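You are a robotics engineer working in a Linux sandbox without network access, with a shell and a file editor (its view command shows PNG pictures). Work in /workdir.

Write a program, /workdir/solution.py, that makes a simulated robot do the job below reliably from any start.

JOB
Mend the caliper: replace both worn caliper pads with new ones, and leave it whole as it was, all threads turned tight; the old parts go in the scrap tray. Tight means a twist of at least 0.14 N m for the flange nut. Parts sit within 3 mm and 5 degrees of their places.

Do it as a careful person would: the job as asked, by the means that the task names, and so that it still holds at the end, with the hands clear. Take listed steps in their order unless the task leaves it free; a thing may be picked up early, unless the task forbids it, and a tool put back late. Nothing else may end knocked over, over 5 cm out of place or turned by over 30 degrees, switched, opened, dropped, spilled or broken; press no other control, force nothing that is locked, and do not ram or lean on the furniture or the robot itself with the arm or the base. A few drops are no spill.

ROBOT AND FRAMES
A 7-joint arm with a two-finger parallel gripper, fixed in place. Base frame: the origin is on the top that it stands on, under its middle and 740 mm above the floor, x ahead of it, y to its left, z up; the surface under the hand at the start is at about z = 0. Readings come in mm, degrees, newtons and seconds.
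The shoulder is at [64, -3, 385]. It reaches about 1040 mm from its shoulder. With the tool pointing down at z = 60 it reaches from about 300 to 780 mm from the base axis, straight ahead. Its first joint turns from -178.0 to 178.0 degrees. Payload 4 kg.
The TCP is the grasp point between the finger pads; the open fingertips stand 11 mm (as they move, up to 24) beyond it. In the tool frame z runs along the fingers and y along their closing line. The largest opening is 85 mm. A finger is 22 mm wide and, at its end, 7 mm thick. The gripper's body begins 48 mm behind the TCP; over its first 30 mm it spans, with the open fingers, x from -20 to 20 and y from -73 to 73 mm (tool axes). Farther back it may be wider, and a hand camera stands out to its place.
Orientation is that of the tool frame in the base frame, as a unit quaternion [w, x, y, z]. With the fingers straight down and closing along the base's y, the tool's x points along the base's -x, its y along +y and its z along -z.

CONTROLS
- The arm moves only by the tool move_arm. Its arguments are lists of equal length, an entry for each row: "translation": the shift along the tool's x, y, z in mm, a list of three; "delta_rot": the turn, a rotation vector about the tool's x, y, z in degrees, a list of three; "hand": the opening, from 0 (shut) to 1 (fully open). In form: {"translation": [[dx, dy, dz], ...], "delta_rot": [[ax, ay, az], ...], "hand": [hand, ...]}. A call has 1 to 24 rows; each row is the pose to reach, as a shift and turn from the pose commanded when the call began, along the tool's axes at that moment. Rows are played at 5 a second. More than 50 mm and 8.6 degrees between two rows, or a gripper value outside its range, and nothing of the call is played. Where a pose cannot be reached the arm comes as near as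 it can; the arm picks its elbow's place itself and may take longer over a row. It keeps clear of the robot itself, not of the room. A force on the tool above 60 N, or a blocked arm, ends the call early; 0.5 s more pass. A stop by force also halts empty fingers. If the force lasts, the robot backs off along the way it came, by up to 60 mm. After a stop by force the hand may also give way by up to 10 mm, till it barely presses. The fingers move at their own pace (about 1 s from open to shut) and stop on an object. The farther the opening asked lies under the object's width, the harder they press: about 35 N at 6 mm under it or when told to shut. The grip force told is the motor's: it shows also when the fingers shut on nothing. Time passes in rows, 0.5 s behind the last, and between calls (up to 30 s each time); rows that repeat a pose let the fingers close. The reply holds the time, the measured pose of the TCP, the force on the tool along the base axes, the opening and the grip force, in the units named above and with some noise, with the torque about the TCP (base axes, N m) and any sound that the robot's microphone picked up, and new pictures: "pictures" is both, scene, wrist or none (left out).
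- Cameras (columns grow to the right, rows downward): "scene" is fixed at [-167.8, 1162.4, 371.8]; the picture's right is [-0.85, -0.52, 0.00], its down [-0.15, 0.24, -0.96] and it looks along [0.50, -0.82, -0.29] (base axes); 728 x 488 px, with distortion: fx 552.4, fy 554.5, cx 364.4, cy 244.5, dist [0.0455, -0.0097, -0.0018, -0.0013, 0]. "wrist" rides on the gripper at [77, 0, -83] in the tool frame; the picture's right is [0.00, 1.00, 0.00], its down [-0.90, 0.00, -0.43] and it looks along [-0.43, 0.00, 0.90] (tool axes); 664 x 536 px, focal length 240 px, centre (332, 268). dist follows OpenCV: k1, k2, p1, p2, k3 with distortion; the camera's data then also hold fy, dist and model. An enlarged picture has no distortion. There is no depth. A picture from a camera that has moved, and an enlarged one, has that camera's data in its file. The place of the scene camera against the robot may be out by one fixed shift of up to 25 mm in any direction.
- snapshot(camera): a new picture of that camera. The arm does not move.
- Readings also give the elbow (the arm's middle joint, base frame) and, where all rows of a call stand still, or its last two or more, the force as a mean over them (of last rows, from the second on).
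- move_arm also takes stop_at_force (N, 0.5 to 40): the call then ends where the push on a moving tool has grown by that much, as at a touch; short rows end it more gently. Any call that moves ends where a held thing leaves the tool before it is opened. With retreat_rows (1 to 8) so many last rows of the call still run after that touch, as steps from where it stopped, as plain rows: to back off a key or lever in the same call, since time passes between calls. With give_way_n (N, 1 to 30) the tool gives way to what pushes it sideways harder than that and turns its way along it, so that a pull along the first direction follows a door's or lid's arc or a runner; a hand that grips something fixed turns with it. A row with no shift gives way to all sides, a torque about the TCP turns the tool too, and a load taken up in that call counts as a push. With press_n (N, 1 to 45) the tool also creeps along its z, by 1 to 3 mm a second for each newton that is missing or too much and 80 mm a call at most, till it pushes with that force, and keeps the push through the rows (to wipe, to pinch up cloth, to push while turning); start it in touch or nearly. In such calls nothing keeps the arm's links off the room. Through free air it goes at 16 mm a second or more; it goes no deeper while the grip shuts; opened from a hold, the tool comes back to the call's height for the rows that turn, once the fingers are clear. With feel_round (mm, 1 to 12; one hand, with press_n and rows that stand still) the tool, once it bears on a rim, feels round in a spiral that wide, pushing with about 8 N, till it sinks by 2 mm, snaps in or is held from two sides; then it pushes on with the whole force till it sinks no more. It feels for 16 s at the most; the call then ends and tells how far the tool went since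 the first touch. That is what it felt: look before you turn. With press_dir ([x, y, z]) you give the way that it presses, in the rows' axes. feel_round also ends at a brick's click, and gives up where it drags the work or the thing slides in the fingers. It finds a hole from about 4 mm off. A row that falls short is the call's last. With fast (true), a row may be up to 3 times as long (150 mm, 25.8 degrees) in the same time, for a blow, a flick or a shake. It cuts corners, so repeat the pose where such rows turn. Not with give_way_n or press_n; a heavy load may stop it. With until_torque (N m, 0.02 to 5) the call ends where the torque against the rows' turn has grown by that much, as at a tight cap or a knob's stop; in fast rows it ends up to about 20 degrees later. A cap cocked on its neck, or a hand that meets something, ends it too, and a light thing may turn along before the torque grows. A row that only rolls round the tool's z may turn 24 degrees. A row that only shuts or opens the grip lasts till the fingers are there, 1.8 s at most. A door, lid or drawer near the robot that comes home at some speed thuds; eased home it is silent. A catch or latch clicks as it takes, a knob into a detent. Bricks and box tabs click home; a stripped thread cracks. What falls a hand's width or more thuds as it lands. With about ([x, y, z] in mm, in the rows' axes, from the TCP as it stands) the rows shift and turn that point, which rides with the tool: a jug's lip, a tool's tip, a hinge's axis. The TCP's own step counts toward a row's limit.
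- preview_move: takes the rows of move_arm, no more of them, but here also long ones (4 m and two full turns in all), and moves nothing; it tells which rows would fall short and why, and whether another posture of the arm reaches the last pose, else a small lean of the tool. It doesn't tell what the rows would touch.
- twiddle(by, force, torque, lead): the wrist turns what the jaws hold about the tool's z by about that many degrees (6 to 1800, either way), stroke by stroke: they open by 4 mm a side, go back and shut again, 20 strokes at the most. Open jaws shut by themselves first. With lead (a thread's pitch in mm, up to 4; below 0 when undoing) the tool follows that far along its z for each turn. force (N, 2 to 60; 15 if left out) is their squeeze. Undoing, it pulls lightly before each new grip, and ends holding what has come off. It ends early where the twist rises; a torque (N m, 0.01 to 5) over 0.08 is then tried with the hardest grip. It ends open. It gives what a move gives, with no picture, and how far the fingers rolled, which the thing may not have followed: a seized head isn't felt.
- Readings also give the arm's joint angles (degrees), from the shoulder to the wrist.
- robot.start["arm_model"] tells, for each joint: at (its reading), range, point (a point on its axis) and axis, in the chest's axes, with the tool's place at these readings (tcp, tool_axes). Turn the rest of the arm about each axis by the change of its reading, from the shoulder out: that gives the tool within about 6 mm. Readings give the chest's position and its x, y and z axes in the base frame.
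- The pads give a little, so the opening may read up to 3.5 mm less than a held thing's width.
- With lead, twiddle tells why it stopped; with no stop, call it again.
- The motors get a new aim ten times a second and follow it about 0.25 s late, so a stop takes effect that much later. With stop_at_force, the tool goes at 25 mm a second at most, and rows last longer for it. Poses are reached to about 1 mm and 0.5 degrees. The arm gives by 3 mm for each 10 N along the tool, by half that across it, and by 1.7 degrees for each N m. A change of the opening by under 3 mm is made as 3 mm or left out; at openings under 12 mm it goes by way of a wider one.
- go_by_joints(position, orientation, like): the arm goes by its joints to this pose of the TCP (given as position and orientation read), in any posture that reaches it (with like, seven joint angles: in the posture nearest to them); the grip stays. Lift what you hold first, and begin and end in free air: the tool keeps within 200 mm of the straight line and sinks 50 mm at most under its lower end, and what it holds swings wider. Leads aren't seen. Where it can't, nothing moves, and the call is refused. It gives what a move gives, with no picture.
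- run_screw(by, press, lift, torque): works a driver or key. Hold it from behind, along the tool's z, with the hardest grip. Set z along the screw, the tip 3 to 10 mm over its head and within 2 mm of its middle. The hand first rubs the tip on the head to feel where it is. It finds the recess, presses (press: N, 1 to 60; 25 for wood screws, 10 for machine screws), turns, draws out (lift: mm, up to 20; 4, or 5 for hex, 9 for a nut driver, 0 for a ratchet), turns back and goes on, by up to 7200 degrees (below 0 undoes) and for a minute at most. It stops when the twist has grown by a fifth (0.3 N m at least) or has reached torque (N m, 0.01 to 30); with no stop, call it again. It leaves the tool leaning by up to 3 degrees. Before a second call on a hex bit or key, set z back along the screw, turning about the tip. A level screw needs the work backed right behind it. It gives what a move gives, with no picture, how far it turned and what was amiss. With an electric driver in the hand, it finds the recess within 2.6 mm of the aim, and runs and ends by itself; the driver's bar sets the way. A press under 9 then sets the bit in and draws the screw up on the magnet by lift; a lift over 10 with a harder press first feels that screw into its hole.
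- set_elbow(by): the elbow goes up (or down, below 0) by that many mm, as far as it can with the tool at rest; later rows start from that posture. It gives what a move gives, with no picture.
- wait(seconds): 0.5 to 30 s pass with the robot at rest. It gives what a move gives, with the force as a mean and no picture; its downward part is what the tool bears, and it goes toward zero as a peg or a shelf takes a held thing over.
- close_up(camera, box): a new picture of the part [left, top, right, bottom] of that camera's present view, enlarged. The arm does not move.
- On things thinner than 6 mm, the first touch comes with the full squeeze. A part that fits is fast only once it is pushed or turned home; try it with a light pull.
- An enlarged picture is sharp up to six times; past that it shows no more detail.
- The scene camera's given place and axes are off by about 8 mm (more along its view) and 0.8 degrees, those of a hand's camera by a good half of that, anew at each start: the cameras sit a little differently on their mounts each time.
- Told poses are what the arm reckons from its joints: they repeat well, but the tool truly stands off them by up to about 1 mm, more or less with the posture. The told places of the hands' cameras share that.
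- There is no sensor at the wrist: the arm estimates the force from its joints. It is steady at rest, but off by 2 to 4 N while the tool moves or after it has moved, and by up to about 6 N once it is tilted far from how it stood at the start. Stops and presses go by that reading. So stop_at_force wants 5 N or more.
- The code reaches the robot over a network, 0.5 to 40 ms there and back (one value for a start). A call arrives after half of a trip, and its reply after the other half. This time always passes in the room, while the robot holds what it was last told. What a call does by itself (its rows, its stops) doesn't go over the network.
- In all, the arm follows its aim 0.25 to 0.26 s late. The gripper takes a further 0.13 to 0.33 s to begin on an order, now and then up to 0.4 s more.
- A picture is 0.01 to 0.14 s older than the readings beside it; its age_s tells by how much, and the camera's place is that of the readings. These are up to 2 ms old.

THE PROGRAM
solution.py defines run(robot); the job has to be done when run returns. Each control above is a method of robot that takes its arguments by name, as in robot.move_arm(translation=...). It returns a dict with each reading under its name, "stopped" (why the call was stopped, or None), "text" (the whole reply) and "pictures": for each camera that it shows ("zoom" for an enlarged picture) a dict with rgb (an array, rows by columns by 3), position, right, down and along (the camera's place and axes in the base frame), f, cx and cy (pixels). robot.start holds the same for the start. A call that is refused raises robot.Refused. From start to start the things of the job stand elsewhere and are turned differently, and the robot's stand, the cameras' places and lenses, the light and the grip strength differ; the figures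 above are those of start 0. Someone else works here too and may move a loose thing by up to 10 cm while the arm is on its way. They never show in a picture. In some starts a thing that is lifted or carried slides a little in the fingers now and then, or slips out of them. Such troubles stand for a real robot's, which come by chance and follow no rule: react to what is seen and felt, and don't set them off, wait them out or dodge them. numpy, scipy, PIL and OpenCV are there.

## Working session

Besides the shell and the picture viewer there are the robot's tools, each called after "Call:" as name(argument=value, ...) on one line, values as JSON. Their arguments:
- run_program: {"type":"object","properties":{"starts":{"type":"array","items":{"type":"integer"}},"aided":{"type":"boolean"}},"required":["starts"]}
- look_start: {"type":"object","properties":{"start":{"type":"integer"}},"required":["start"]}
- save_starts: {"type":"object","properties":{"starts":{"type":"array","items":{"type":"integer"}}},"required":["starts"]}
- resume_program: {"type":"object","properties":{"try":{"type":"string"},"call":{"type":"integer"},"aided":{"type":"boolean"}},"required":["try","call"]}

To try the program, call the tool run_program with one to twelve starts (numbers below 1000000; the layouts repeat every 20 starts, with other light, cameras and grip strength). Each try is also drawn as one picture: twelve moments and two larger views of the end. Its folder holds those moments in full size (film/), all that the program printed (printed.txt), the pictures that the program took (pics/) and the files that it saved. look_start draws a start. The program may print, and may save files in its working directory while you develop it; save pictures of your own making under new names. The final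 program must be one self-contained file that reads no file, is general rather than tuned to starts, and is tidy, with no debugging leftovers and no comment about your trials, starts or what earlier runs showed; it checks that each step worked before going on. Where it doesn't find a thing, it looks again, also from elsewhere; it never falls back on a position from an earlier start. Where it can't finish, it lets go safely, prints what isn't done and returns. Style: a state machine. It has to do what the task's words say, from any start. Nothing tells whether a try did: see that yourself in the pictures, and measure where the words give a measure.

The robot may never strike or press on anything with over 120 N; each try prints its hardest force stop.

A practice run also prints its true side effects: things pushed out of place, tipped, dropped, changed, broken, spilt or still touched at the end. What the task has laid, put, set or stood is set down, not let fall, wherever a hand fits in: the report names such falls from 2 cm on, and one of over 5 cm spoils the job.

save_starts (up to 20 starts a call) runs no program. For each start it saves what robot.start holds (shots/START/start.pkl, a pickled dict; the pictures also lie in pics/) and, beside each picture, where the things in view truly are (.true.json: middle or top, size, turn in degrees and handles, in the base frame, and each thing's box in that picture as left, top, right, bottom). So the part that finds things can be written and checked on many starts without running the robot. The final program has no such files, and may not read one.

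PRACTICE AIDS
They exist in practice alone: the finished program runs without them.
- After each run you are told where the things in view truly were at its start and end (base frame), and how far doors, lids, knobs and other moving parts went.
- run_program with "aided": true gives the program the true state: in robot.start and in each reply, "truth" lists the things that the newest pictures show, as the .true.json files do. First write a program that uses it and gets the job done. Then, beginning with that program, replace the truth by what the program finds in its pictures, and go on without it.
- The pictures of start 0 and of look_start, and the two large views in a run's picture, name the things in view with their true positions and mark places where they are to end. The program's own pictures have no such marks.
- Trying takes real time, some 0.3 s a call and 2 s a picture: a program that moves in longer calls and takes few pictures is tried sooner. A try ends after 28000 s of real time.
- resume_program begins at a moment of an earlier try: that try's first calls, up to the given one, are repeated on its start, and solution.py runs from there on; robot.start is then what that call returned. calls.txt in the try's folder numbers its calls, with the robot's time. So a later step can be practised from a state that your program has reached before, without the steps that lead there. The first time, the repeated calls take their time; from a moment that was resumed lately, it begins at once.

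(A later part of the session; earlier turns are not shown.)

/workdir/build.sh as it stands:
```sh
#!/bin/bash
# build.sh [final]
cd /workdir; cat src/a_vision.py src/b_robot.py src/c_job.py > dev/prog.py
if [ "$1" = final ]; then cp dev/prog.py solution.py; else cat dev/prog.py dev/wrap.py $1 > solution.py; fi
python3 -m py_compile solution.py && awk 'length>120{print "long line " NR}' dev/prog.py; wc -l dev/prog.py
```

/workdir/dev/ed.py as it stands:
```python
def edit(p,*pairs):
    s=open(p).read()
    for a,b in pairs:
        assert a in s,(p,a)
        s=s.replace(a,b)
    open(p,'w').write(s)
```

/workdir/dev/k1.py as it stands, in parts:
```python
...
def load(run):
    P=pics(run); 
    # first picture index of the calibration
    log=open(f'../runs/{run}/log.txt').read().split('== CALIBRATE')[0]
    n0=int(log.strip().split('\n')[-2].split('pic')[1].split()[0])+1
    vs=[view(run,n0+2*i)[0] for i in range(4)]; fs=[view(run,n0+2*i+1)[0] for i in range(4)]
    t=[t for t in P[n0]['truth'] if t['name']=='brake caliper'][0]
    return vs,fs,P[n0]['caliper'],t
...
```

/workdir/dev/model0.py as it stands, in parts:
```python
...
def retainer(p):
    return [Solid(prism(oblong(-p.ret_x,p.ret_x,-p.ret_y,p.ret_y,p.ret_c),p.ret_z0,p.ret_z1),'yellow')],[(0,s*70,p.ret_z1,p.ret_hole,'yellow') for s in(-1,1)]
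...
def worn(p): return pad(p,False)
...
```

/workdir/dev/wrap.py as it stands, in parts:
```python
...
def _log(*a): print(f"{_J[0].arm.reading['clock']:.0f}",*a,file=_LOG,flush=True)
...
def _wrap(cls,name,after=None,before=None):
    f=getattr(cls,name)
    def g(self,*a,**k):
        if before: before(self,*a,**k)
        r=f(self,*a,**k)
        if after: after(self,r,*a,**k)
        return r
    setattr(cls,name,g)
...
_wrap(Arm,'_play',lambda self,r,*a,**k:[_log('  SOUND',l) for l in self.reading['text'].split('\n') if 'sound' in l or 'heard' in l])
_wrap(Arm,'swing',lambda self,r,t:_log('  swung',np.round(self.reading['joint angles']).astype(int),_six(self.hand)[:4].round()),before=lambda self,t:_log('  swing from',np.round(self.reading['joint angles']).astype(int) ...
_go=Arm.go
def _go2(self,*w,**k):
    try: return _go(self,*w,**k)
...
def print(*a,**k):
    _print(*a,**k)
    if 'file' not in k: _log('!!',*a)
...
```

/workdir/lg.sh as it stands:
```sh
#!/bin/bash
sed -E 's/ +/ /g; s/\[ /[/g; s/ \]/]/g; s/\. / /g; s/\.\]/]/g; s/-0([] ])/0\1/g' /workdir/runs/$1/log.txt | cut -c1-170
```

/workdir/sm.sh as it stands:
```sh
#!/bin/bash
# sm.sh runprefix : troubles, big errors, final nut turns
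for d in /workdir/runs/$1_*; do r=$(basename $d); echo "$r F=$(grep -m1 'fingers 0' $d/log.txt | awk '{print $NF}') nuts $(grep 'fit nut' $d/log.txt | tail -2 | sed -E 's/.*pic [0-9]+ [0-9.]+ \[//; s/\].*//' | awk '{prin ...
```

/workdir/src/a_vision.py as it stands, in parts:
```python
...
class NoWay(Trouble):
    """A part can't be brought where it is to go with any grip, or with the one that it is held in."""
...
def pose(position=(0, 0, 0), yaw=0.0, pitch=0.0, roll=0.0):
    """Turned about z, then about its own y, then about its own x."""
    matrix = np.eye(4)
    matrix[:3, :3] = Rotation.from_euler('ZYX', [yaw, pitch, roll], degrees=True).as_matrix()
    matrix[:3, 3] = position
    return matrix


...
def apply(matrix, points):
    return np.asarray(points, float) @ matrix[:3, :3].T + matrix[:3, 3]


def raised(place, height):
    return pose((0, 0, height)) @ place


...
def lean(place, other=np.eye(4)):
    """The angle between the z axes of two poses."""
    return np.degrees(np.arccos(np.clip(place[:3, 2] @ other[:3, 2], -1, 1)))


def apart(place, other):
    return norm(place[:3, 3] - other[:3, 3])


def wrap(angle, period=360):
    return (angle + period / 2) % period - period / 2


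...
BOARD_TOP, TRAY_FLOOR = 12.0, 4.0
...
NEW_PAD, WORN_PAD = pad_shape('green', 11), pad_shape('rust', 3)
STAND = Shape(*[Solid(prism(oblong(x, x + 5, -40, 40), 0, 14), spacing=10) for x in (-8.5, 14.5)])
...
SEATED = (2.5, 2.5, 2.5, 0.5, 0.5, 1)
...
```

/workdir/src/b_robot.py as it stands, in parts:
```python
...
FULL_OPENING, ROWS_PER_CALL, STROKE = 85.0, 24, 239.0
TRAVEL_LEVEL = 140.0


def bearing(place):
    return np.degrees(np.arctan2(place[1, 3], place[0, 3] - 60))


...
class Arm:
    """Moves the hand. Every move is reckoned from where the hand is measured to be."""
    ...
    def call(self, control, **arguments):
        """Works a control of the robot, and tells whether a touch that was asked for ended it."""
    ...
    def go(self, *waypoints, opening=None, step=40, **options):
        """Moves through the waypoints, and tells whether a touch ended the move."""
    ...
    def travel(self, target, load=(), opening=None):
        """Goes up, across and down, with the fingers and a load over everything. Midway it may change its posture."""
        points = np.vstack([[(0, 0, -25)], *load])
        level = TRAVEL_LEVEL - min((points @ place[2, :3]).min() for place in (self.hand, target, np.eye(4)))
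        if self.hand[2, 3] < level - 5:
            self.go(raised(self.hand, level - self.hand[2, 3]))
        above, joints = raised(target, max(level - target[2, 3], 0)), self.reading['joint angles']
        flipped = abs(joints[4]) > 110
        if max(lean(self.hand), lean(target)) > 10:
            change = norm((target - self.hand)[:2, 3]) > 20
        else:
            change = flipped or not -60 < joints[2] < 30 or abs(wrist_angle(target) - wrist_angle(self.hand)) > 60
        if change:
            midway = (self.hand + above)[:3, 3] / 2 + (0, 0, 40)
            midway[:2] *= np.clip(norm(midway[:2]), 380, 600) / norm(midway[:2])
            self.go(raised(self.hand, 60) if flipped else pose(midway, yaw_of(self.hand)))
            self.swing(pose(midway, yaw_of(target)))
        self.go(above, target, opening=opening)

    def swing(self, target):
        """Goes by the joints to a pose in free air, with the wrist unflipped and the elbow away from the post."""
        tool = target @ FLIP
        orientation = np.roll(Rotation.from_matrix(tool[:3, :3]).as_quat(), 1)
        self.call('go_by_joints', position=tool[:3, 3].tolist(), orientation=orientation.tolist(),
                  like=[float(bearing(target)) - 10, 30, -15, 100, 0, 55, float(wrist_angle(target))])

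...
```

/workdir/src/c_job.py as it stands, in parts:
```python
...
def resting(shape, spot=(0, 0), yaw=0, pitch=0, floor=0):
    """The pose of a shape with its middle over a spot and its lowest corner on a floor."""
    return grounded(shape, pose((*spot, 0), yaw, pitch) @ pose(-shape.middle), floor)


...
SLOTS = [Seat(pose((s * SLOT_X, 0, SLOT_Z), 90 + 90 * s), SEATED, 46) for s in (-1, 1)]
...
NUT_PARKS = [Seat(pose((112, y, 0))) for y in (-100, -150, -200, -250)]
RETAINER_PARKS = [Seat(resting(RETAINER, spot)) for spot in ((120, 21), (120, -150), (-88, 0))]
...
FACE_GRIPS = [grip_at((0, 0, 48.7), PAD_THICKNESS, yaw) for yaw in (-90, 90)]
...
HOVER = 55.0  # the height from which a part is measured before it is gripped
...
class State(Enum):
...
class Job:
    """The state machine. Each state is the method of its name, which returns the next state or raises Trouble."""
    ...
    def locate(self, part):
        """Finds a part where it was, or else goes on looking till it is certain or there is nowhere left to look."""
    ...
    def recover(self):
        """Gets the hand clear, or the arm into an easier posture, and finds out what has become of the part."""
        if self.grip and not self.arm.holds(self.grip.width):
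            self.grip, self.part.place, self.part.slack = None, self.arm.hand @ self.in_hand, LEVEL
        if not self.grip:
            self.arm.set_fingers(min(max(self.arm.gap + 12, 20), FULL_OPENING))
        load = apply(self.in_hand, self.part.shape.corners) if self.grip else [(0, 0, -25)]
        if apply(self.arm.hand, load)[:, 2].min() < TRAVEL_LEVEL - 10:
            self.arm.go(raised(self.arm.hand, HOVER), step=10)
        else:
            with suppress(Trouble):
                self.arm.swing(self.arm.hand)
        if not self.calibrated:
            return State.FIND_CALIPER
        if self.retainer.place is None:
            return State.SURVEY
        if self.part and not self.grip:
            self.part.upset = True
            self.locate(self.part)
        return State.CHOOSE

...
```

Call:
run_program(starts=[1013,1019,1018,1011], aided=true)

```text
start 1013: the program ran to its end; ended at 949 s after 485 calls; force stops 0; side effects: none; picture: runs/045_start1013/film.png
truly, at the start (base frame, mm): pad retainer middle [225.0, 430.0, 92.0], turned -90.0 degrees; new caliper pad middle [185.0, 200.0, 45.0], turned -90.0 degrees; new caliper pad middle [260.0, 200.0, 45.0], turned -90.0 degrees; flange nut middle [225.0, 500.0, 104.0], turned -90.0 degrees; flange nut middle [225.0, 360.0, 104.0], turned -90.0 degrees; worn caliper pad middle [206.0, 430.0, 73.0], turned -90.0 degrees; worn caliper pad middle [244.0, 430.0, 73.0], turned 90.0 degrees; scrap top [225.0, 680.0, 16.0], turned -90.0 degrees; brake caliper middle [225.0, 430.0, 63.0], turned -90.0 degrees; caliper board middle [255.0, 430.0, 13.0], turned -90.0 degrees; scrap tray middle [225.0, 680.0, 27.0], turned -90.0 degrees
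truly, at the end (base frame, mm): pad retainer middle [226.0, 430.0, 92.0], turned -90.0 degrees; new caliper pad middle [240.0, 430.0, 73.0], turned 90.0 degrees; new caliper pad middle [210.0, 430.0, 73.0], turned -90.0 degrees; flange nut middle [225.0, 500.0, 104.0], turned 6.0 degrees; flange nut middle [225.0, 360.0, 104.0], turned 5.0 degrees; worn caliper pad middle [225.0, 723.0, 20.0], turned -180.0 degrees; worn caliper pad middle [226.0, 648.0, 20.0], turned 0.0 degrees; scrap top [225.0, 680.0, 16.0], turned -90.0 degrees; brake caliper middle [225.0, 430.0, 63.0], turned -90.0 degrees; caliper board middle [255.0, 430.0, 13.0], turned -90.0 degrees; caliper leaflet middle [520.0, 430.0, 133.0], turned -89.0 degrees; scrap tray middle [225.0, 680.0, 27.0], turned -90.0 degrees
SCRAP: stopped in row 9: the held thing left the tool; the commanded pose is now the measured one
clock 948.8

start 1019: the program ran to its end; ended at 933 s after 463 calls; force stops 0; side effects: none; picture: runs/045_start1019/film.png
truly, at the start (base frame, mm): pad retainer middle [275.0, 480.0, 92.0], turned -90.0 degrees; new caliper pad middle [236.0, 250.0, 45.0], turned -90.0 degrees; new caliper pad middle [311.0, 250.0, 45.0], turned -90.0 degrees; flange nut middle [275.0, 550.0, 104.0], turned -90.0 degrees; flange nut middle [275.0, 410.0, 104.0], turned -90.0 degrees; worn caliper pad middle [256.0, 480.0, 73.0], turned -90.0 degrees; worn caliper pad middle [294.0, 480.0, 73.0], turned 90.0 degrees; scrap top [275.0, 730.0, 16.0], turned -90.0 degrees; caliper leaflet middle [580.0, 480.0, 133.0], turned -90.0 degrees; blue shorts middle [295.0, -24.0, 33.0], its own corners (two of the hem, then the upper outer ends) [[287.0, -76.0, 1.0], [404.0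, -71.0, 1.0], [418.0, 37.0, 3.0], [269.0, 64.0, 3.0]], the middle of its top edge [374.0, -8.0, 1.0], 18% lying open
truly, at the end (base frame, mm): pad retainer middle [275.0, 481.0, 92.0], turned -90.0 degrees; new caliper pad middle [260.0, 480.0, 73.0], turned -90.0 degrees; new caliper pad middle [290.0, 481.0, 73.0], turned 90.0 degrees; flange nut middle [275.0, 550.0, 104.0], turned 5.0 degrees; flange nut middle [275.0, 410.0, 104.0], turned 3.0 degrees; worn caliper pad middle [275.0, 769.0, 20.0], turned 180.0 degrees; worn caliper pad middle [275.0, 699.0, 20.0], turned 0.0 degrees; scrap top [275.0, 730.0, 16.0], turned -90.0 degrees; brake caliper middle [275.0, 480.0, 63.0], turned -90.0 degrees; caliper board middle [305.0, 480.0, 13.0], turned -90.0 degrees; caliper leaflet middle [580.0, 480.0, 133.0], turned -90.0 degrees; scrap tray middle [275.0, 730.0, 27.0], turned -90.0 degrees
clock 933.2

start 1018: the program ran to its end; ended at 986 s after 470 calls; force stops 0; side effects: none; picture: runs/045_start1018/film.png
truly, at the start (base frame, mm): pad retainer middle [275.0, 480.0, 92.0], turned -90.0 degrees; new caliper pad middle [236.0, 250.0, 45.0], turned -90.0 degrees; new caliper pad middle [311.0, 250.0, 45.0], turned -90.0 degrees; flange nut middle [275.0, 550.0, 104.0], turned -90.0 degrees; flange nut middle [275.0, 410.0, 104.0], turned -90.0 degrees; worn caliper pad middle [256.0, 480.0, 73.0], turned -90.0 degrees; worn caliper pad middle [294.0, 480.0, 73.0], turned 90.0 degrees; scrap top [275.0, 730.0, 16.0], turned -90.0 degrees; brake caliper middle [275.0, 480.0, 63.0], turned -90.0 degrees
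truly, at the end (base frame, mm): pad retainer middle [275.0, 481.0, 92.0], turned -90.0 degrees; new caliper pad middle [260.0, 481.0, 73.0], turned -90.0 degrees; new caliper pad middle [290.0, 480.0, 73.0], turned 90.0 degrees; flange nut middle [275.0, 550.0, 104.0], turned 7.0 degrees; flange nut middle [275.0, 410.0, 104.0], turned 6.0 degrees; worn caliper pad middle [276.0, 773.0, 20.0], turned -180.0 degrees; worn caliper pad middle [275.0, 698.0, 20.0], turned 0.0 degrees; scrap top [275.0, 730.0, 16.0], turned -90.0 degrees; brake caliper middle [275.0, 480.0, 63.0], turned -90.0 degrees; caliper board middle [305.0, 480.0, 13.0], turned -90.0 degrees; caliper leaflet middle [580.0, 480.0, 133.0], turned -90.0 degrees; scrap tray middle [275.0, 730.0, 27.0], turned -90.0 degrees
clock 986.5

start 1011: the program ran to its end; ended at 954 s after 478 calls; force stops 0; side effects: none; picture: runs/045_start1011/film.png
truly, at the start (base frame, mm): pad retainer middle [275.0, 480.0, 92.0], turned -90.0 degrees; new caliper pad middle [235.0, 250.0, 45.0], turned -90.0 degrees; new caliper pad middle [310.0, 250.0, 45.0], turned -90.0 degrees; flange nut middle [275.0, 550.0, 104.0], turned -90.0 degrees; flange nut middle [275.0, 410.0, 104.0], turned -90.0 degrees; worn caliper pad middle [256.0, 480.0, 73.0], turned -90.0 degrees; worn caliper pad middle [294.0, 480.0, 73.0], turned 90.0 degrees; scrap top [275.0, 730.0, 16.0], turned -90.0 degrees; brake caliper middle [275.0, 480.0, 63.0], turned -90.0 degrees; caliper board middle [305.0, 480.0, 13.0], turned -90.0 degrees
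truly, at the end (base frame, mm): pad retainer middle [275.0, 481.0, 92.0], turned -91.0 degrees; new caliper pad middle [260.0, 480.0, 73.0], turned -90.0 degrees; new caliper pad middle [290.0, 481.0, 73.0], turned 90.0 degrees; flange nut middle [275.0, 550.0, 104.0], turned 4.0 degrees; flange nut middle [275.0, 410.0, 104.0], turned 2.0 degrees; worn caliper pad middle [275.0, 772.0, 20.0], turned 180.0 degrees; worn caliper pad middle [275.0, 698.0, 20.0], turned 0.0 degrees; scrap top [275.0, 730.0, 16.0], turned -90.0 degrees; brake caliper middle [275.0, 480.0, 63.0], turned -90.0 degrees; caliper board middle [305.0, 480.0, 13.0], turned -90.0 degrees; caliper leaflet middle [577.0, 487.0, 133.0], turned -89.0 degrees; scrap tray middle [275.0, 730.0, 27.0], turned -90.0 degrees
clock 954.1
```

```bash
cd /workdir; ./sm.sh 045; ./lg.sh 045_start1013 | grep -E 'swing|swung|==' | awk '/==/{printf "\n%s ",$3;next}{ $1="";printf "%s",$0}' | sed 's/ swing from/ |/g; s/ swung/ >/g' | cut -c1-330; ./lg.sh 045_start1013 | grep -B8 -A14 '!!'
```

```text
045_start1011 F=42.5 nuts z87.3 past28 z89.2 past26  minscore 0.43 tray
045_start1013 F=36.6 nuts z87.3 past25 z89.9 past26  minscore 0.45 worn
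434 !! SCRAP: stopped in row 9: the held thing left the tool; the commanded pose is now the measured one
947 fit nut pic 97 0.65 [0.2 69.6 89.9 94.3 0 0] err [-0.6 -0.9 2.8] tilt 0 <<<<
045_start1018 F=29.6 nuts z87.3 past24 z89.5 past22  minscore 0.47 worn
984 fit nut pic 93 0.67 [0.4 69.9 89.5 -142.2 0 0] err [0.1 -0.2 2.8] tilt 0 <<<<
045_start1019 F=39.5 nuts z87.4 past27 z89.2 past24  minscore 0.45 worn

FIND_CALIPER  | [60 16 -10 83 3 81 132] [123 97 789] > [68 16 2 84 0 81 46] [225 390 430 -68] | [68 15 1 84 0 80 45] [107 101 791] > [64 16 -4 84 1 80 -46] [225 389 430 -158] | [64 16 -4 84 1 81 -46] [114 99 790] > [74 15 9 84 -2 81 -132] [225 390 430 112]
CALIBRATE  | [78 30 7 97 -4 54 -135] [110 203 750] > [66 30 -10 96 6 54 -55] [195 441 255 -157] | [61 26 -10 104 6 51 -50] [154 159 763] > [62 26 -10 104 6 51 39] [214 396 255 -66] | [58 30 -10 96 6 54 44] [178 175 749] > [58 30 -9 97 5 54 135] [260 415 254 23]
SURVEY 
UNDO_NUT  | [62 23 -4 96 2 61 113] [142 140 773] > [57 23 -10 96 5 61 -129] [250 394 312 120]
PARK  | [97 31 45 112 -28 49 -98] [41 218 744] > [56 26 -12 111 8 43 -16] [224 360 224 -123]
UNDO_NUT  | [53 36 -13 98 10 47 -11] [212 193 727] > [58 35 -6 98 5 47 -126] [280 415 205 120]
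PARK  | [101 48 54 87 -41 66 -100] [6 312 662] > [66 40 -9 85 7 56 -20] [225 500 223 -122]
PARK 
SCRAP  | [54 40 -30 86 22 60 7] [223 215 708] > [66 37 -10 86 7 58 102] [217 489 243 0] | [72 44 -6 71 5 66 102] [156 273 690] > [82 44 13 71 -10 66 22] [210 557 252 -90]
SCRAP  | [82 45 13 70 -10 66 22] [109 294 682] > [81 45 12 70 -9 66 28] [210 562 242 -84] | [77 37 12 86 -9 58 34] [124 248 719] > [63 38 -11 84 8 58 104] [238 490 244 0]
RECOVER 
SCRAP  | [66 36 -6 83 4 60 107] [166 226 724] > [66 37 -6 83 4 60 23] [238 490 259 -83] | [66 38 -7 84 5 58 22] [170 232 718] > [64 38 -10 84 7 58 104] [238 490 243 0] | [68 40 -7 77 5 63 105] [168 250 705] > [73 40 2 77 -2 63 20] [231 522 253 -90]
INSTALL  | [71 31 2 106 -2 43 22] [137 205 744] > [63 32 -10 106 8 43 -77] [206 406 205 -180] | [48 19 -20 117 9 45 -73] [156 99 783] > [45 20 -24 117 11 46 105] [212 315 253 0]
INSTALL  | [37 28 -30 118 22 39 99] [221 114 757] > [42 27 -23 118 17 39 14] [246 314 206 -90]
INSTALL 
INSTALL 
RUN_DOWN_NUT  | [53 27 -17 111 11 44 -16] [180 149 760] > [56 27 -13 112 8 43 107] [225 360 222 1]
RUN_DOWN_NUT 
SEAT_NUT 
SEAT_NUT  | [106 40 62 114 -44 54 -82] [-8 265 704] > [56 28 -12 112 9 40 104] [224 360 206 -1]
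TIGHTEN_NUT 
INSTALL  | [56 27 1 114 0 39 88] [171 155 760] > [42 29 -18 114 14 40 -7] [280 320 206 -119]
RUN_DOWN_NUT  | [63 41 -15 85 12 56 -21] [190 240 705] > [66 40 -10 85 8 56 102] [224 499 222 0]
RUN_DOWN_NUT 
SEAT_NUT 
SEAT_NUT  | [110 68 86 88 -68 87 -81] [-63 372 539] > [66 41 -9 86 7 54 104] [224 500 206 1]
TIGHTEN_NUT  | [84 42 20 86 -16 55 84] [97 279 698] > [64 42 -12 86 10 54 137] [224 499 206 37]
INSPECT  | [66 42 -10 78 7 62 124] [176 253 701] > [76 41 7 78 -5 62 28] [231 525 243 -84]
418 fit tray pic 41 0.62 [-0.1 250.5 0 0 0 0] err [-1 0 -0.5] tilt 0
418 fit worn pic 42 0.61 [0.2 325.4 9.5 -23.9 90 65.9] err [-0.7 -1.1 -0.5] tilt 90
420 swing from [77 37 12 86 -9 58 34] [124 248 719]
424 swung [63 38 -11 84 8 58 104] [238 490 244 0]
426 fit worn pic 43 0.55 [20.7 0 28.3 -179.9 0 0] err [-0.5 -0.5 -0.2] tilt 0
431 lower short 0.3 lateral [0.6 0.7] hand [13.6 0.7 101.1 0.1 -41.9 -0.1] F [-1.0, 2.5, 1.2] q [112 55 26 110 45 29 44]
433 fingers 0 28.0 36.9
434 go failed: at [237.8 429.6 143.2 0 -42.5 0.2] aim [array([237.9, 430.1, 162.6, 0 , -42.5, 0.2])] [111.5, 50.7, 26.0, 110.8, 44.9, 32.8, 45.7] clock: 434.5 position: [
434 !! SCRAP: stopped in row 9: the held thing left the tool; the commanded pose is now the measured one
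434 == RECOVER
436 fingers 20 20.0 0.1
438 fit worn pic 44 0.54 [21.3 0.6 27.9 180 -0.1 0] err [0.1 -0.9 -0.5] tilt 0
438 == SCRAP
440 swing from [66 36 -6 83 4 60 107] [166 226 724]
445 swung [66 37 -6 83 4 60 23] [238 490 259 -83]
446 fit tray pic 45 0.60 [-0.1 250.3 0 0 0 0] err [-1 -0.2 -0.5] tilt 0
446 fit worn pic 46 0.61 [-0.1 325.2 9.5 -30.1 90 59.8] err [-1 -1.3 -0.5] tilt 90
448 swing from [66 38 -7 84 5 58 22] [170 232 718]
453 swung [64 38 -10 84 7 58 104] [238 490 243 0]
455 fit worn pic 47 0.51 [21.3 0.8 28.2 -180 -0.1 0] err [0.2 -0.7 -0.3] tilt 0
460 lower short -0.2 lateral [0.1 0.4] hand [13.9 1.2 100.6 -0.5 -41.8 0.5] F [-1.6, 3.9, 0.7] q [111 55 25 110 47 30 42]
462 fingers 0 28.0 36.2
468 swing from [68 40 -7 77 5 63 105] [168 250 705]
```

```bash
cd /workdir; cat > dev/t14.py <<'E'
import pickle,glob,re,numpy as np
from scipy.spatial.transform import Rotation as R
am=pickle.load(open('/workdir/shots/0/start.pkl','rb'))['arm_model']
at,P,A=map(np.array,(am['at'],am['point'],am['axis']))
def fk(q):
    p=np.array(am['tcp']); z=np.array(am['tool_axes'])[2]
    for i in range(6,-1,-1):
        r=R.from_rotvec(A[i]*(q[i]-at[i]),degrees=True); p=r.apply(p-P[i])+P[i]; z=r.apply(z)
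    return p+(0,0,385),z
res=[]
for f in glob.glob('/workdir/runs/045*/log.txt'):
    t=open(f).read()
    for a,b in re.findall(r'swing from \[([-\d ]+)\].*\n\d+ +swung \[([-\d ]+)\]',t):
        a,b=(np.array(x.split(),float) for x in (a,b))
        tr=[fk(a+(b-a)*s) for s in np.linspace(0,1,21)]; p=np.array([x[0] for x in tr]); tilt=np.degrees(np.arccos(-np.array([x[1][2] for x in tr])))
        res.append((round(min(p[0,2],p[-1,2])-p[:,2].min(),1),round(np.linalg.norm(p-np.linspace(p[0],p[-1],21),axis=1).max(),1),round(tilt.max(),1),a.astype(int).tolist()))
for r in sorted(res)[-4:]+sorted(res,key=lambda r:r[1])[-4:]: print(r)
E
python3 dev/t14.py; grep -h 'swing from' runs/045*/log.txt | sed 's/[][]/ /g' | awk '$11<85 && $13>715' | sort -k11 -n | head
```

```text
(np.float64(42.9), np.float64(72.6), np.float64(11.2), [101, 68, 81, 76, -67, 88, -86])
(np.float64(44.1), np.float64(75.3), np.float64(11.4), [101, 69, 82, 75, -67, 88, -86])
(np.float64(45.5), np.float64(74.6), np.float64(11.8), [102, 69, 82, 76, -68, 88, -86])
(np.float64(64.5), np.float64(114.8), np.float64(19.5), [110, 68, 86, 88, -68, 87, -81])
(np.float64(42.9), np.float64(72.6), np.float64(11.2), [101, 68, 81, 76, -67, 88, -86])
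(np.float64(45.5), np.float64(74.6), np.float64(11.8), [102, 69, 82, 76, -68, 88, -86])
(np.float64(44.1), np.float64(75.3), np.float64(11.4), [101, 69, 82, 75, -67, 88, -86])
(np.float64(64.5), np.float64(114.8), np.float64(19.5), [110, 68, 86, 88, -68, 87, -81])
181   swing from   97  31  45 112 -28  49 -98    41 218 744 /workdir/dev/t14.py:15: RuntimeWarning: invalid value encountered in arccos
  tr=[fk(a+(b-a)*s) for s in np.linspace(0,1,21)]; p=np.array([x[0] for x in tr]); tilt=np.degrees(np.arccos(-np.array([x[1][2] for x in tr])))
```

```bash
cd /workdir; cat > /tmp/e.py <<'E'
import sys; sys.path.insert(0,'/workdir/dev')
from ed import edit
edit('/workdir/src/b_robot.py',
("""        above, joints = raised(target, max(level - target[2, 3], 0)), self.reading['joint angles']
        flipped = abs(joints[4]) > 110
""","""        self.raise_elbow()
        above, flipped = raised(target, max(level - target[2, 3], 0)), abs(self.reading['joint angles'][4]) > 110
"""),
("change = flipped or not -60 < joints[2] < 30 or abs(","change = flipped or abs("),
("/ 2 + (0, 0, 40)","/ 2 + (0, 0, SWING_DIP)"),
("self.go(raised(self.hand, 60) if flipped","self.go(raised(self.hand, SWING_DIP) if flipped"),
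("TRAVEL_LEVEL = 140.0\n","TRAVEL_LEVEL, SWING_DIP = 140.0, 50.0\n"),
("""    def swing(self, target):
""","""    def raise_elbow(self):
        \"\"\"Brings the elbow back up when turning the wrist has swung it aside.\"\"\"
        if abs(self.reading['joint angles'][2]) > 30 and lean(self.hand) < 10:
            self.call('set_elbow', by=250)

    def swing(self, target):
"""))
edit('/workdir/src/c_job.py',
("""                self.arm.swing(self.arm.hand)
""","""                self.arm.raise_elbow()
                self.arm.swing(self.arm.hand)
"""))
edit('/workdir/dev/wrap.py',("_go=Arm.go\n","""_re=Arm.raise_elbow
def _re2(self):
    q=self.reading['joint angles']; h=self.hand; _re(self)
    if q!=self.reading['joint angles']: _log('  elbow',np.round(q).astype(int),np.round(self.reading['joint angles']).astype(int),round(apart(h,self.hand),1))
Arm.raise_elbow=_re2
_go=Arm.go
"""))
E
python3 /tmp/e.py; ./build.sh dev/x3.py
```

```text
1375 dev/prog.py
```

Call:
run_program(starts=[113,117,104,101,108,119], aided=true)

```text
start 113: the program ran to its end; ended at 1163 s after 567 calls; force stops 0; side effects: none; picture: runs/046_start113/film.png
truly, at the start (base frame, mm): pad retainer middle [225.0, 430.0, 92.0], turned -90.0 degrees; new caliper pad middle [185.0, 200.0, 45.0], turned -90.0 degrees; new caliper pad middle [260.0, 200.0, 45.0], turned -90.0 degrees; flange nut middle [225.0, 500.0, 104.0], turned -90.0 degrees; flange nut middle [225.0, 360.0, 104.0], turned -90.0 degrees; worn caliper pad middle [206.0, 430.0, 73.0], turned -90.0 degrees; worn caliper pad middle [244.0, 430.0, 73.0], turned 90.0 degrees; scrap top [225.0, 680.0, 16.0], turned -90.0 degrees; brake caliper middle [225.0, 430.0, 63.0], turned -90.0 degrees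; caliper board middle [255.0, 430.0, 13.0], turned -90.0 degrees; scrap tray middle [225.0, 680.0, 27.0], turned -90.0 degrees
truly, at the end (base frame, mm): pad retainer middle [225.0, 430.0, 92.0], turned -90.0 degrees; new caliper pad middle [240.0, 430.0, 73.0], turned 90.0 degrees; new caliper pad middle [210.0, 430.0, 73.0], turned -90.0 degrees; flange nut middle [225.0, 500.0, 104.0], turned 13.0 degrees; flange nut middle [225.0, 360.0, 104.0], turned 9.0 degrees; worn caliper pad middle [224.0, 721.0, 20.0], turned -180.0 degrees; worn caliper pad middle [224.0, 648.0, 20.0], turned 0.0 degrees; scrap top [225.0, 680.0, 16.0], turned -90.0 degrees; brake caliper middle [225.0, 430.0, 63.0], turned -90.0 degrees; caliper board middle [255.0, 430.0, 13.0], turned -90.0 degrees; caliper leaflet middle [520.0, 430.0, 133.0], turned -89.0 degrees; scrap tray middle [225.0, 680.0, 27.0], turned -90.0 degrees
PARK: INJECTED drop of flange nut from 24
PARK: INJECTED drop of pad retainer from 18
SCRAP: INJECTED drop of worn pad from 10
INSTALL: INJECTED drop of new pad from 28
INSTALL: INJECTED drop of pad retainer from 25
clock 1162.6

start 117: the program ran to its end; ended at 1224 s after 627 calls; force stops 0; side effects: none; picture: runs/046_start117/film.png
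truly, at the start (base frame, mm): pad retainer middle [225.0, 430.0, 92.0], turned -90.0 degrees; new caliper pad middle [185.0, 200.0, 45.0], turned -90.0 degrees; new caliper pad middle [260.0, 200.0, 45.0], turned -90.0 degrees; flange nut middle [225.0, 500.0, 104.0], turned -90.0 degrees; flange nut middle [225.0, 360.0, 104.0], turned -90.0 degrees; worn caliper pad middle [206.0, 430.0, 73.0], turned -90.0 degrees; worn caliper pad middle [244.0, 430.0, 73.0], turned 90.0 degrees; scrap top [225.0, 680.0, 16.0], turned -90.0 degrees; caliper leaflet middle [522.0, 410.0, 133.0], turned -93.0 degrees
truly, at the end (base frame, mm): pad retainer middle [225.0, 431.0, 92.0], turned -90.0 degrees; new caliper pad middle [240.0, 431.0, 73.0], turned 90.0 degrees; new caliper pad middle [210.0, 431.0, 73.0], turned -90.0 degrees; flange nut middle [225.0, 500.0, 104.0], turned 5.0 degrees; flange nut middle [225.0, 360.0, 104.0], turned -56.0 degrees; worn caliper pad middle [225.0, 722.0, 20.0], turned -179.0 degrees; worn caliper pad middle [225.0, 648.0, 20.0], turned -1.0 degrees; scrap top [225.0, 680.0, 16.0], turned -90.0 degrees; brake caliper middle [225.0, 430.0, 63.0], turned -90.0 degrees; caliper board middle [255.0, 430.0, 13.0], turned -90.0 degrees; caliper leaflet middle [522.0, 410.0, 133.0], turned -93.0 degrees; scrap tray middle [225.0, 680.0, 27.0], turned -90.0 degrees
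PARK: INJECTED drop of flange nut from 19
PARK: INJECTED drop of flange nut from 29
SCRAP: INJECTED drop of worn pad from 21
SCRAP: INJECTED drop of worn pad from 20
INSTALL: INJECTED drop of new pad from 17
INSTALL: INJECTED drop of pad retainer from 20
INSTALL: the fingers missed the flange nut
INSTALL: INJECTED drop of flange nut from 30
clock 1223.5

start 104: the program ran to its end; ended at 1258 s after 591 calls; force stops 0; side effects: none; picture: runs/046_start104/film.png
truly, at the start (base frame, mm): pad retainer middle [225.0, 530.0, 92.0], turned -90.0 degrees; new caliper pad middle [185.0, 300.0, 45.0], turned -90.0 degrees; new caliper pad middle [260.0, 300.0, 45.0], turned -90.0 degrees; flange nut middle [225.0, 600.0, 104.0], turned -90.0 degrees; flange nut middle [225.0, 460.0, 104.0], turned -90.0 degrees; worn caliper pad middle [206.0, 530.0, 73.0], turned -90.0 degrees; worn caliper pad middle [244.0, 530.0, 73.0], turned 90.0 degrees; scrap top [225.0, 780.0, 16.0], turned -90.0 degrees; caliper leaflet middle [529.0, 534.0, 133.0], turned -89.0 degrees; blue shorts middle [245.0, 26.0, 33.0], its own corners (two of the hem, then the upper outer ends) [[237.0, -26.0, 1.0], [354.0, -21.0, 1.0], [368.0, 87.0, 3.0], [219.0, 114.0, 3.0]], the middle of its top edge [324.0, 43.0, 1.0], 18% lying open
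truly, at the end (base frame, mm): pad retainer middle [225.0, 531.0, 92.0], turned -90.0 degrees; new caliper pad middle [210.0, 531.0, 73.0], turned -90.0 degrees; new caliper pad middle [239.0, 531.0, 73.0], turned 90.0 degrees; flange nut middle [225.0, 600.0, 104.0], turned 9.0 degrees; flange nut middle [224.0, 460.0, 104.0], turned 8.0 degrees; worn caliper pad middle [225.0, 822.0, 20.0], turned -180.0 degrees; worn caliper pad middle [225.0, 749.0, 20.0], turned 0.0 degrees; scrap top [225.0, 780.0, 16.0], turned -90.0 degrees; brake caliper middle [225.0, 530.0, 63.0], turned -90.0 degrees; caliper board middle [255.0, 530.0, 13.0], turned -90.0 degrees; caliper leaflet middle [529.0, 534.0, 133.0], turned -89.0 degrees; scrap tray middle [225.0, 780.0, 27.0], turned -90.0 degrees
PARK: INJECTED drop of flange nut from 17
PARK: INJECTED drop of flange nut from 18
SCRAP: INJECTED drop of worn pad from 9
INSTALL: INJECTED drop of pad retainer from 25
INSTALL: INJECTED drop of flange nut from 26
clock 1258.2

start 101: the program ran to its end; ended at 1087 s after 554 calls; force stops 0; side effects: none; picture: runs/046_start101/film.png
truly, at the start (base frame, mm): pad retainer middle [275.0, 430.0, 92.0], turned -90.0 degrees; new caliper pad middle [235.0, 200.0, 45.0], turned -90.0 degrees; new caliper pad middle [310.0, 200.0, 45.0], turned -90.0 degrees; flange nut middle [275.0, 500.0, 104.0], turned -90.0 degrees; flange nut middle [275.0, 360.0, 104.0], turned -90.0 degrees; worn caliper pad middle [256.0, 430.0, 73.0], turned -90.0 degrees; worn caliper pad middle [294.0, 430.0, 73.0], turned 90.0 degrees; scrap top [275.0, 680.0, 16.0], turned -90.0 degrees; brake caliper middle [275.0, 430.0, 63.0], turned -90.0 degrees; caliper leaflet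 middle [568.0, 365.0, 133.0], turned -90.0 degrees; caliper board middle [305.0, 430.0, 13.0], turned -90.0 degrees
truly, at the end (base frame, mm): pad retainer middle [275.0, 431.0, 92.0], turned -90.0 degrees; new caliper pad middle [289.0, 431.0, 73.0], turned 90.0 degrees; new caliper pad middle [260.0, 431.0, 73.0], turned -90.0 degrees; flange nut middle [275.0, 500.0, 104.0], turned -52.0 degrees; flange nut middle [275.0, 360.0, 104.0], turned 9.0 degrees; worn caliper pad middle [275.0, 723.0, 20.0], turned -179.0 degrees; worn caliper pad middle [275.0, 648.0, 20.0], turned 0.0 degrees; scrap top [275.0, 680.0, 16.0], turned -90.0 degrees; brake caliper middle [275.0, 430.0, 63.0], turned -90.0 degrees; caliper board middle [305.0, 430.0, 13.0], turned -90.0 degrees; caliper leaflet middle [568.0, 365.0, 133.0], turned -90.0 degrees; scrap tray middle [275.0, 680.0, 27.0], turned -90.0 degrees
PARK: INJECTED drop of flange nut from 28
SCRAP: INJECTED drop of worn pad from 12
SCRAP: INJECTED drop of worn pad from 14
INSTALL: INJECTED drop of new pad from 9
clock 1086.5

start 108: the program ran to its end; ended at 1206 s after 592 calls; force stops 0; side effects: none; picture: runs/046_start108/film.png
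truly, at the start (base frame, mm): pad retainer middle [275.0, 530.0, 92.0], turned -90.0 degrees; new caliper pad middle [235.0, 300.0, 45.0], turned -90.0 degrees; new caliper pad middle [310.0, 300.0, 45.0], turned -90.0 degrees; flange nut middle [275.0, 600.0, 104.0], turned -90.0 degrees; flange nut middle [275.0, 460.0, 104.0], turned -90.0 degrees; worn caliper pad middle [256.0, 530.0, 73.0], turned -90.0 degrees; worn caliper pad middle [294.0, 530.0, 73.0], turned 90.0 degrees; scrap top [275.0, 780.0, 16.0], turned -90.0 degrees; brake caliper middle [275.0, 530.0, 63.0], turned -90.0 degrees; caliper board middle [305.0, 530.0, 13.0], turned -90.0 degrees
truly, at the end (base frame, mm): pad retainer middle [275.0, 531.0, 92.0], turned -90.0 degrees; new caliper pad middle [260.0, 531.0, 73.0], turned -90.0 degrees; new caliper pad middle [290.0, 531.0, 73.0], turned 90.0 degrees; flange nut middle [275.0, 601.0, 104.0], turned -56.0 degrees; flange nut middle [275.0, 461.0, 104.0], turned -176.0 degrees; worn caliper pad middle [276.0, 824.0, 20.0], turned 180.0 degrees; worn caliper pad middle [275.0, 748.0, 20.0], turned 0.0 degrees; scrap top [275.0, 780.0, 16.0], turned -90.0 degrees; brake caliper middle [275.0, 531.0, 63.0], turned -90.0 degrees; caliper board middle [305.0, 530.0, 13.0], turned -90.0 degrees; caliper leaflet middle [579.0, 530.0, 133.0], turned -90.0 degrees; scrap tray middle [275.0, 780.0, 27.0], turned -90.0 degrees
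PARK: INJECTED drop of flange nut from 19
PARK: INJECTED drop of flange nut from 15
INSTALL: INJECTED drop of new pad from 13
INSTALL: INJECTED drop of new pad from 11
INSTALL: INJECTED drop of flange nut from 28
INSTALL: INJECTED drop of flange nut from 11
clock 1206.0

start 119: the program ran to its end; ended at 1271 s after 618 calls; force stops 0; side effects: none; picture: runs/046_start119/film.png
truly, at the start (base frame, mm): pad retainer middle [275.0, 480.0, 92.0], turned -90.0 degrees; new caliper pad middle [235.0, 250.0, 45.0], turned -90.0 degrees; new caliper pad middle [310.0, 250.0, 45.0], turned -90.0 degrees; flange nut middle [275.0, 550.0, 104.0], turned -90.0 degrees; flange nut middle [275.0, 410.0, 104.0], turned -90.0 degrees; worn caliper pad middle [256.0, 480.0, 73.0], turned -90.0 degrees; worn caliper pad middle [294.0, 480.0, 73.0], turned 90.0 degrees; scrap top [275.0, 730.0, 16.0], turned -90.0 degrees; brake caliper middle [275.0, 480.0, 63.0], turned -90.0 degrees; caliper board middle [305.0, 480.0, 13.0], turned -90.0 degrees; scrap tray middle [275.0, 730.0, 27.0], turned -90.0 degrees
truly, at the end (base frame, mm): pad retainer middle [275.0, 480.0, 92.0], turned -90.0 degrees; new caliper pad middle [260.0, 479.0, 73.0], turned -90.0 degrees; new caliper pad middle [290.0, 480.0, 73.0], turned 90.0 degrees; flange nut middle [275.0, 549.0, 104.0], turned 5.0 degrees; flange nut middle [275.0, 409.0, 104.0], turned 2.0 degrees; worn caliper pad middle [276.0, 772.0, 20.0], turned 180.0 degrees; worn caliper pad middle [276.0, 697.0, 20.0], turned 0.0 degrees; scrap top [275.0, 730.0, 16.0], turned -90.0 degrees; brake caliper middle [275.0, 479.0, 63.0], turned -90.0 degrees; caliper board middle [305.0, 480.0,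 13.0], turned -90.0 degrees; caliper leaflet middle [580.0, 480.0, 133.0], turned -90.0 degrees; scrap tray middle [275.0, 730.0, 27.0], turned -90.0 degrees
PARK: INJECTED drop of flange nut from 13
PARK: INJECTED drop of flange nut from 15
PARK: INJECTED drop of pad retainer from 22
SCRAP: INJECTED drop of worn pad from 24
SCRAP: INJECTED drop of worn pad from 11
INSTALL: INJECTED drop of flange nut from 10
INSTALL: INJECTED drop of flange nut from 27
clock 1271.0
```

```bash
cd /workdir; ./sm.sh 046 | grep -v INJECTED; grep -h ' elbow \[' runs/046*/log.txt | awk '{print $NF}' | sort -n | tail -2;  grep -h 'swing from' runs/046*/log.txt | sed 's/[][]/ /g' | awk '$11<95 && $13>700' | sort -k11 -n | head -4; python3 - <<'E'
import pickle,numpy as np
am=pickle.load(open('/workdir/shots/1019/start.pkl','rb'))['arm_model']
open('/workdir/dev/x8.py','w').write('''
def _survey(self):
    self.locate(self.tray)
    if apply(inv(self.caliper), self.tray.middle)[1] < 0: self.caliper = self.caliper @ pose(yaw=180)
    C=self.caliper
    self.retainer.place=C@RETAINER_PARKS[0].place
    for n,s in zip(self.nuts,NUT_PARKS): n.place=C@s.place
    self.worn[0].place=C@resting(WORN_PAD,(0,292),-90,90,TRAY_FLOOR); self.worn[1].place=C@resting(WORN_PAD,(0,219),-90,-90,TRAY_FLOOR)
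    self.new[0].place,self.new[0].slack=C@SLOTS[0].place,SEATED
    self.new[1].place=C@pose((31,-230,14))
    self.stands=[(STAND,C@pose((x,-230,0))) for x in (-44,31)]
    self.scrapped=lambda pad:True
    self.part=self.new[1]
    self.travel(raised(self.part.place@FACE_GRIPS[0].place,HOVER),18)
    return State.RECOVER
Job.survey=_survey
def _stop(self):
    if all(map(self.fitted,self.new)) and not self.grip: return State.DONE
    return _choose(self)
_choose=Job.choose; Job.choose=_stop
_run=run
def run(robot):
    if 'arm_model' not in robot.start: robot.start['arm_model']=%r
    _run(robot)
'''%{k:np.array(v).tolist() for k,v in am.items()})
E
./build.sh dev/x8.py
```

```text
046_start101 F=32.3 nuts z87.4 past20 z88.6 past21  minscore 0.45 nut
046_start104 F=20.2 nuts z87.6 past24 z90.6 past59  minscore 0.40 nut
1256 fit nut pic 109 0.54 [-0.2 70 90.6 -59.4 0 0] err [-0.3 0.3 3.7] tilt 0 <<<<
046_start108 F=41.6 nuts z87.4 past26 z89.2 past24  minscore 0.44 worn
1204 fit nut pic 109 0.73 [-0.2 70.3 89.2 35.7 0 0] err [-0.5 0 3.2] tilt 0 <<<<
046_start113 F=19.9 nuts z87.4 past22 z89.3 past16  minscore 0.43 worn
1160 fit nut pic 106 0.66 [0.4 69.8 89.3 44.5 0 0] err [0.3 -0.6 2.6] tilt 0 <<<<
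046_start117 F=37.7 nuts z87.4 past26 z88.7 past24  minscore 0.45 nut
812 !! INSTALL: the fingers missed the flange nut
414 fit nut pic 36 0.49 [0.8 69.8 94.7 52.9 0 0] err [0.3 -2.5 -2.7] tilt 36 <<<<
425 fit nut pic 37 0.34 [0.5 69.8 99.2 72.7 0 0] err [0 -2.6 1.8] tilt 36 <<<<
819 fit nut pic 81 0.73 [25.9 -144.4 2.8 108.3 0.5 0] err [0.9 0.3 2.4] tilt 0 <<<<
046_start119 F=29.7 nuts z87.3 past28 z89.5 past25  minscore 0.32 nut
1269 fit nut pic 114 0.71 [0.1 69 89.5 35 0 0] err [-1.1 -0.1 2.7] tilt 0 <<<<
0.9
1.1
246   swing from   89  27  33 112 -20  47 -87    69 194 758 
183   swing from    86   26   28  111  -16   46 -110    79 187 761 
844   swing from    86   28   29  113  -20   44 -105    80 200 755 
248   swing from   85  26  27 111 -16  47 -93    82 186 762 
1375 dev/prog.py
```

Call:
resume_program(try="037_start1019", call=220, aided=true)

```text
start 1019: the program ran to its end; ended at 637 s after 94 calls; force stops 0; side effects: none; picture: runs/047_start1019/film.png
truly, at the start (base frame, mm): pad retainer middle [275.0, 480.0, 92.0], turned -90.0 degrees; new caliper pad middle [236.0, 250.0, 45.0], turned -90.0 degrees; new caliper pad middle [311.0, 250.0, 45.0], turned -90.0 degrees; flange nut middle [275.0, 550.0, 104.0], turned -90.0 degrees; flange nut middle [275.0, 410.0, 104.0], turned -90.0 degrees; worn caliper pad middle [256.0, 480.0, 73.0], turned -90.0 degrees; worn caliper pad middle [294.0, 480.0, 73.0], turned 90.0 degrees; scrap top [275.0, 730.0, 16.0], turned -90.0 degrees; caliper leaflet middle [580.0, 480.0, 133.0], turned -90.0 degrees; blue shorts middle [295.0, -24.0, 33.0], its own corners (two of the hem, then the upper outer ends) [[287.0, -76.0, 1.0], [404.0, -71.0, 1.0], [418.0, 37.0, 3.0],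 [269.0, 64.0, 3.0]], the middle of its top edge [374.0, -8.0, 1.0], 18% lying open
truly, at the end (base frame, mm): pad retainer middle [395.0, 501.0, 19.0], turned -90.0 degrees; new caliper pad middle [260.0, 481.0, 73.0], turned -90.0 degrees; new caliper pad middle [290.0, 481.0, 73.0], turned 90.0 degrees; flange nut middle [387.0, 331.0, 18.0], turned 30.0 degrees; flange nut middle [387.0, 380.0, 18.0], turned 30.0 degrees; worn caliper pad middle [275.0, 772.0, 20.0], turned 179.0 degrees; worn caliper pad middle [276.0, 699.0, 20.0], turned 0.0 degrees; scrap top [275.0, 730.0, 16.0], turned -90.0 degrees; brake caliper middle [275.0, 480.0, 63.0], turned -90.0 degrees; caliper board middle [305.0, 480.0, 13.0], turned -90.0 degrees; caliper leaflet middle [580.0, 480.0, 133.0], turned -90.0 degrees; scrap tray middle [275.0, 730.0, 27.0], turned -90.0 degrees
clock 636.5
```

```bash
cd /workdir; cat > /tmp/e.py <<'E'
import sys; sys.path.insert(0,'/workdir/dev')
from ed import edit
edit('/workdir/src/b_robot.py',
("""            midway[:2] *= np.clip(norm(midway[:2]), 380, 600) / norm(midway[:2])
""","""            clear_of_post = np.interp(bearing(pose(midway)), (45, 65), (380, 500))
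            midway[:2] *= np.clip(norm(midway[:2]), clear_of_post, 600) / norm(midway[:2])
"""))
E
python3 /tmp/e.py; cp dev/x8.py dev/x9.py; cat >> dev/x9.py <<'E'
_m=Job.measure; _ever=[False]
def _m2(self,part,*a,**k):
    if not _ever[0]: part.upset=False
    return _m(self,part,*a,**k)
Job.measure=_m2
_wrap(Job,'lay_aside',lambda self,r:_ever.__setitem__(0,True))
E
./build.sh dev/x9.py
```

```text
1376 dev/prog.py
```

Call:
resume_program(try="037_start1019", call=220, aided=true)

```text
start 1019: the program ran to its end; ended at 765 s after 186 calls; force stops 0; side effects: none; picture: runs/048_start1019/film.png
truly, at the start (base frame, mm): pad retainer middle [275.0, 480.0, 92.0], turned -90.0 degrees; new caliper pad middle [236.0, 250.0, 45.0], turned -90.0 degrees; new caliper pad middle [311.0, 250.0, 45.0], turned -90.0 degrees; flange nut middle [275.0, 550.0, 104.0], turned -90.0 degrees; flange nut middle [275.0, 410.0, 104.0], turned -90.0 degrees; worn caliper pad middle [256.0, 480.0, 73.0], turned -90.0 degrees; worn caliper pad middle [294.0, 480.0, 73.0], turned 90.0 degrees; scrap top [275.0, 730.0, 16.0], turned -90.0 degrees; caliper leaflet middle [580.0, 480.0, 133.0], turned -90.0 degrees; blue shorts middle [295.0, -24.0, 33.0], its own corners (two of the hem, then the upper outer ends) [[287.0, -76.0, 1.0], [404.0, -71.0, 1.0], [418.0, 37.0, 3.0], [269.0, 64.0, 3.0]], the middle of its top edge [374.0, -8.0, 1.0], 18% lying open
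truly, at the end (base frame, mm): pad retainer middle [395.0, 501.0, 19.0], turned -90.0 degrees; new caliper pad middle [260.0, 481.0, 73.0], turned -90.0 degrees; new caliper pad middle [290.0, 480.0, 73.0], turned 90.0 degrees; flange nut middle [387.0, 331.0, 18.0], turned 30.0 degrees; flange nut middle [387.0, 380.0, 18.0], turned 30.0 degrees; worn caliper pad middle [275.0, 772.0, 20.0], turned 179.0 degrees; worn caliper pad middle [276.0, 699.0, 20.0], turned 0.0 degrees; scrap top [275.0, 730.0, 16.0], turned -90.0 degrees; brake caliper middle [275.0, 480.0, 63.0], turned -90.0 degrees; caliper board middle [305.0, 480.0, 13.0], turned -90.0 degrees; caliper leaflet middle [580.0, 480.0, 133.0], turned -90.0 degrees; scrap tray middle [275.0, 730.0, 27.0], turned -90.0 degrees
INSTALL: the fingers missed the new pad
INSTALL: the fingers met something above the new pad
INSTALL: the fingers met something above the new pad
INSTALL: the fingers met something above the new pad
INSTALL: the fingers missed the new pad
clock 765.2
```

```bash
cd /workdir; cat > dev/x9.py <<'E'
_put=Job.put; _n={}
def _put2(self,part,seats):
    k=(part.kind.name,bool(seats and seats[0].depth))
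    first=_n.setdefault(k,[id(part),0])
    if first[0]==id(part) and first[1]==0:
        first[1]=1; _n['again']=k[1]; raise NoWay('INJECTED no way '+str(k))
    if _n.get('again'):
        _n['again']=False; raise NoWay('INJECTED again')
    return _put(self,part,seats)
Job.put=_put2
E
./build.sh dev/x9.py
```

```text
1376 dev/prog.py
```

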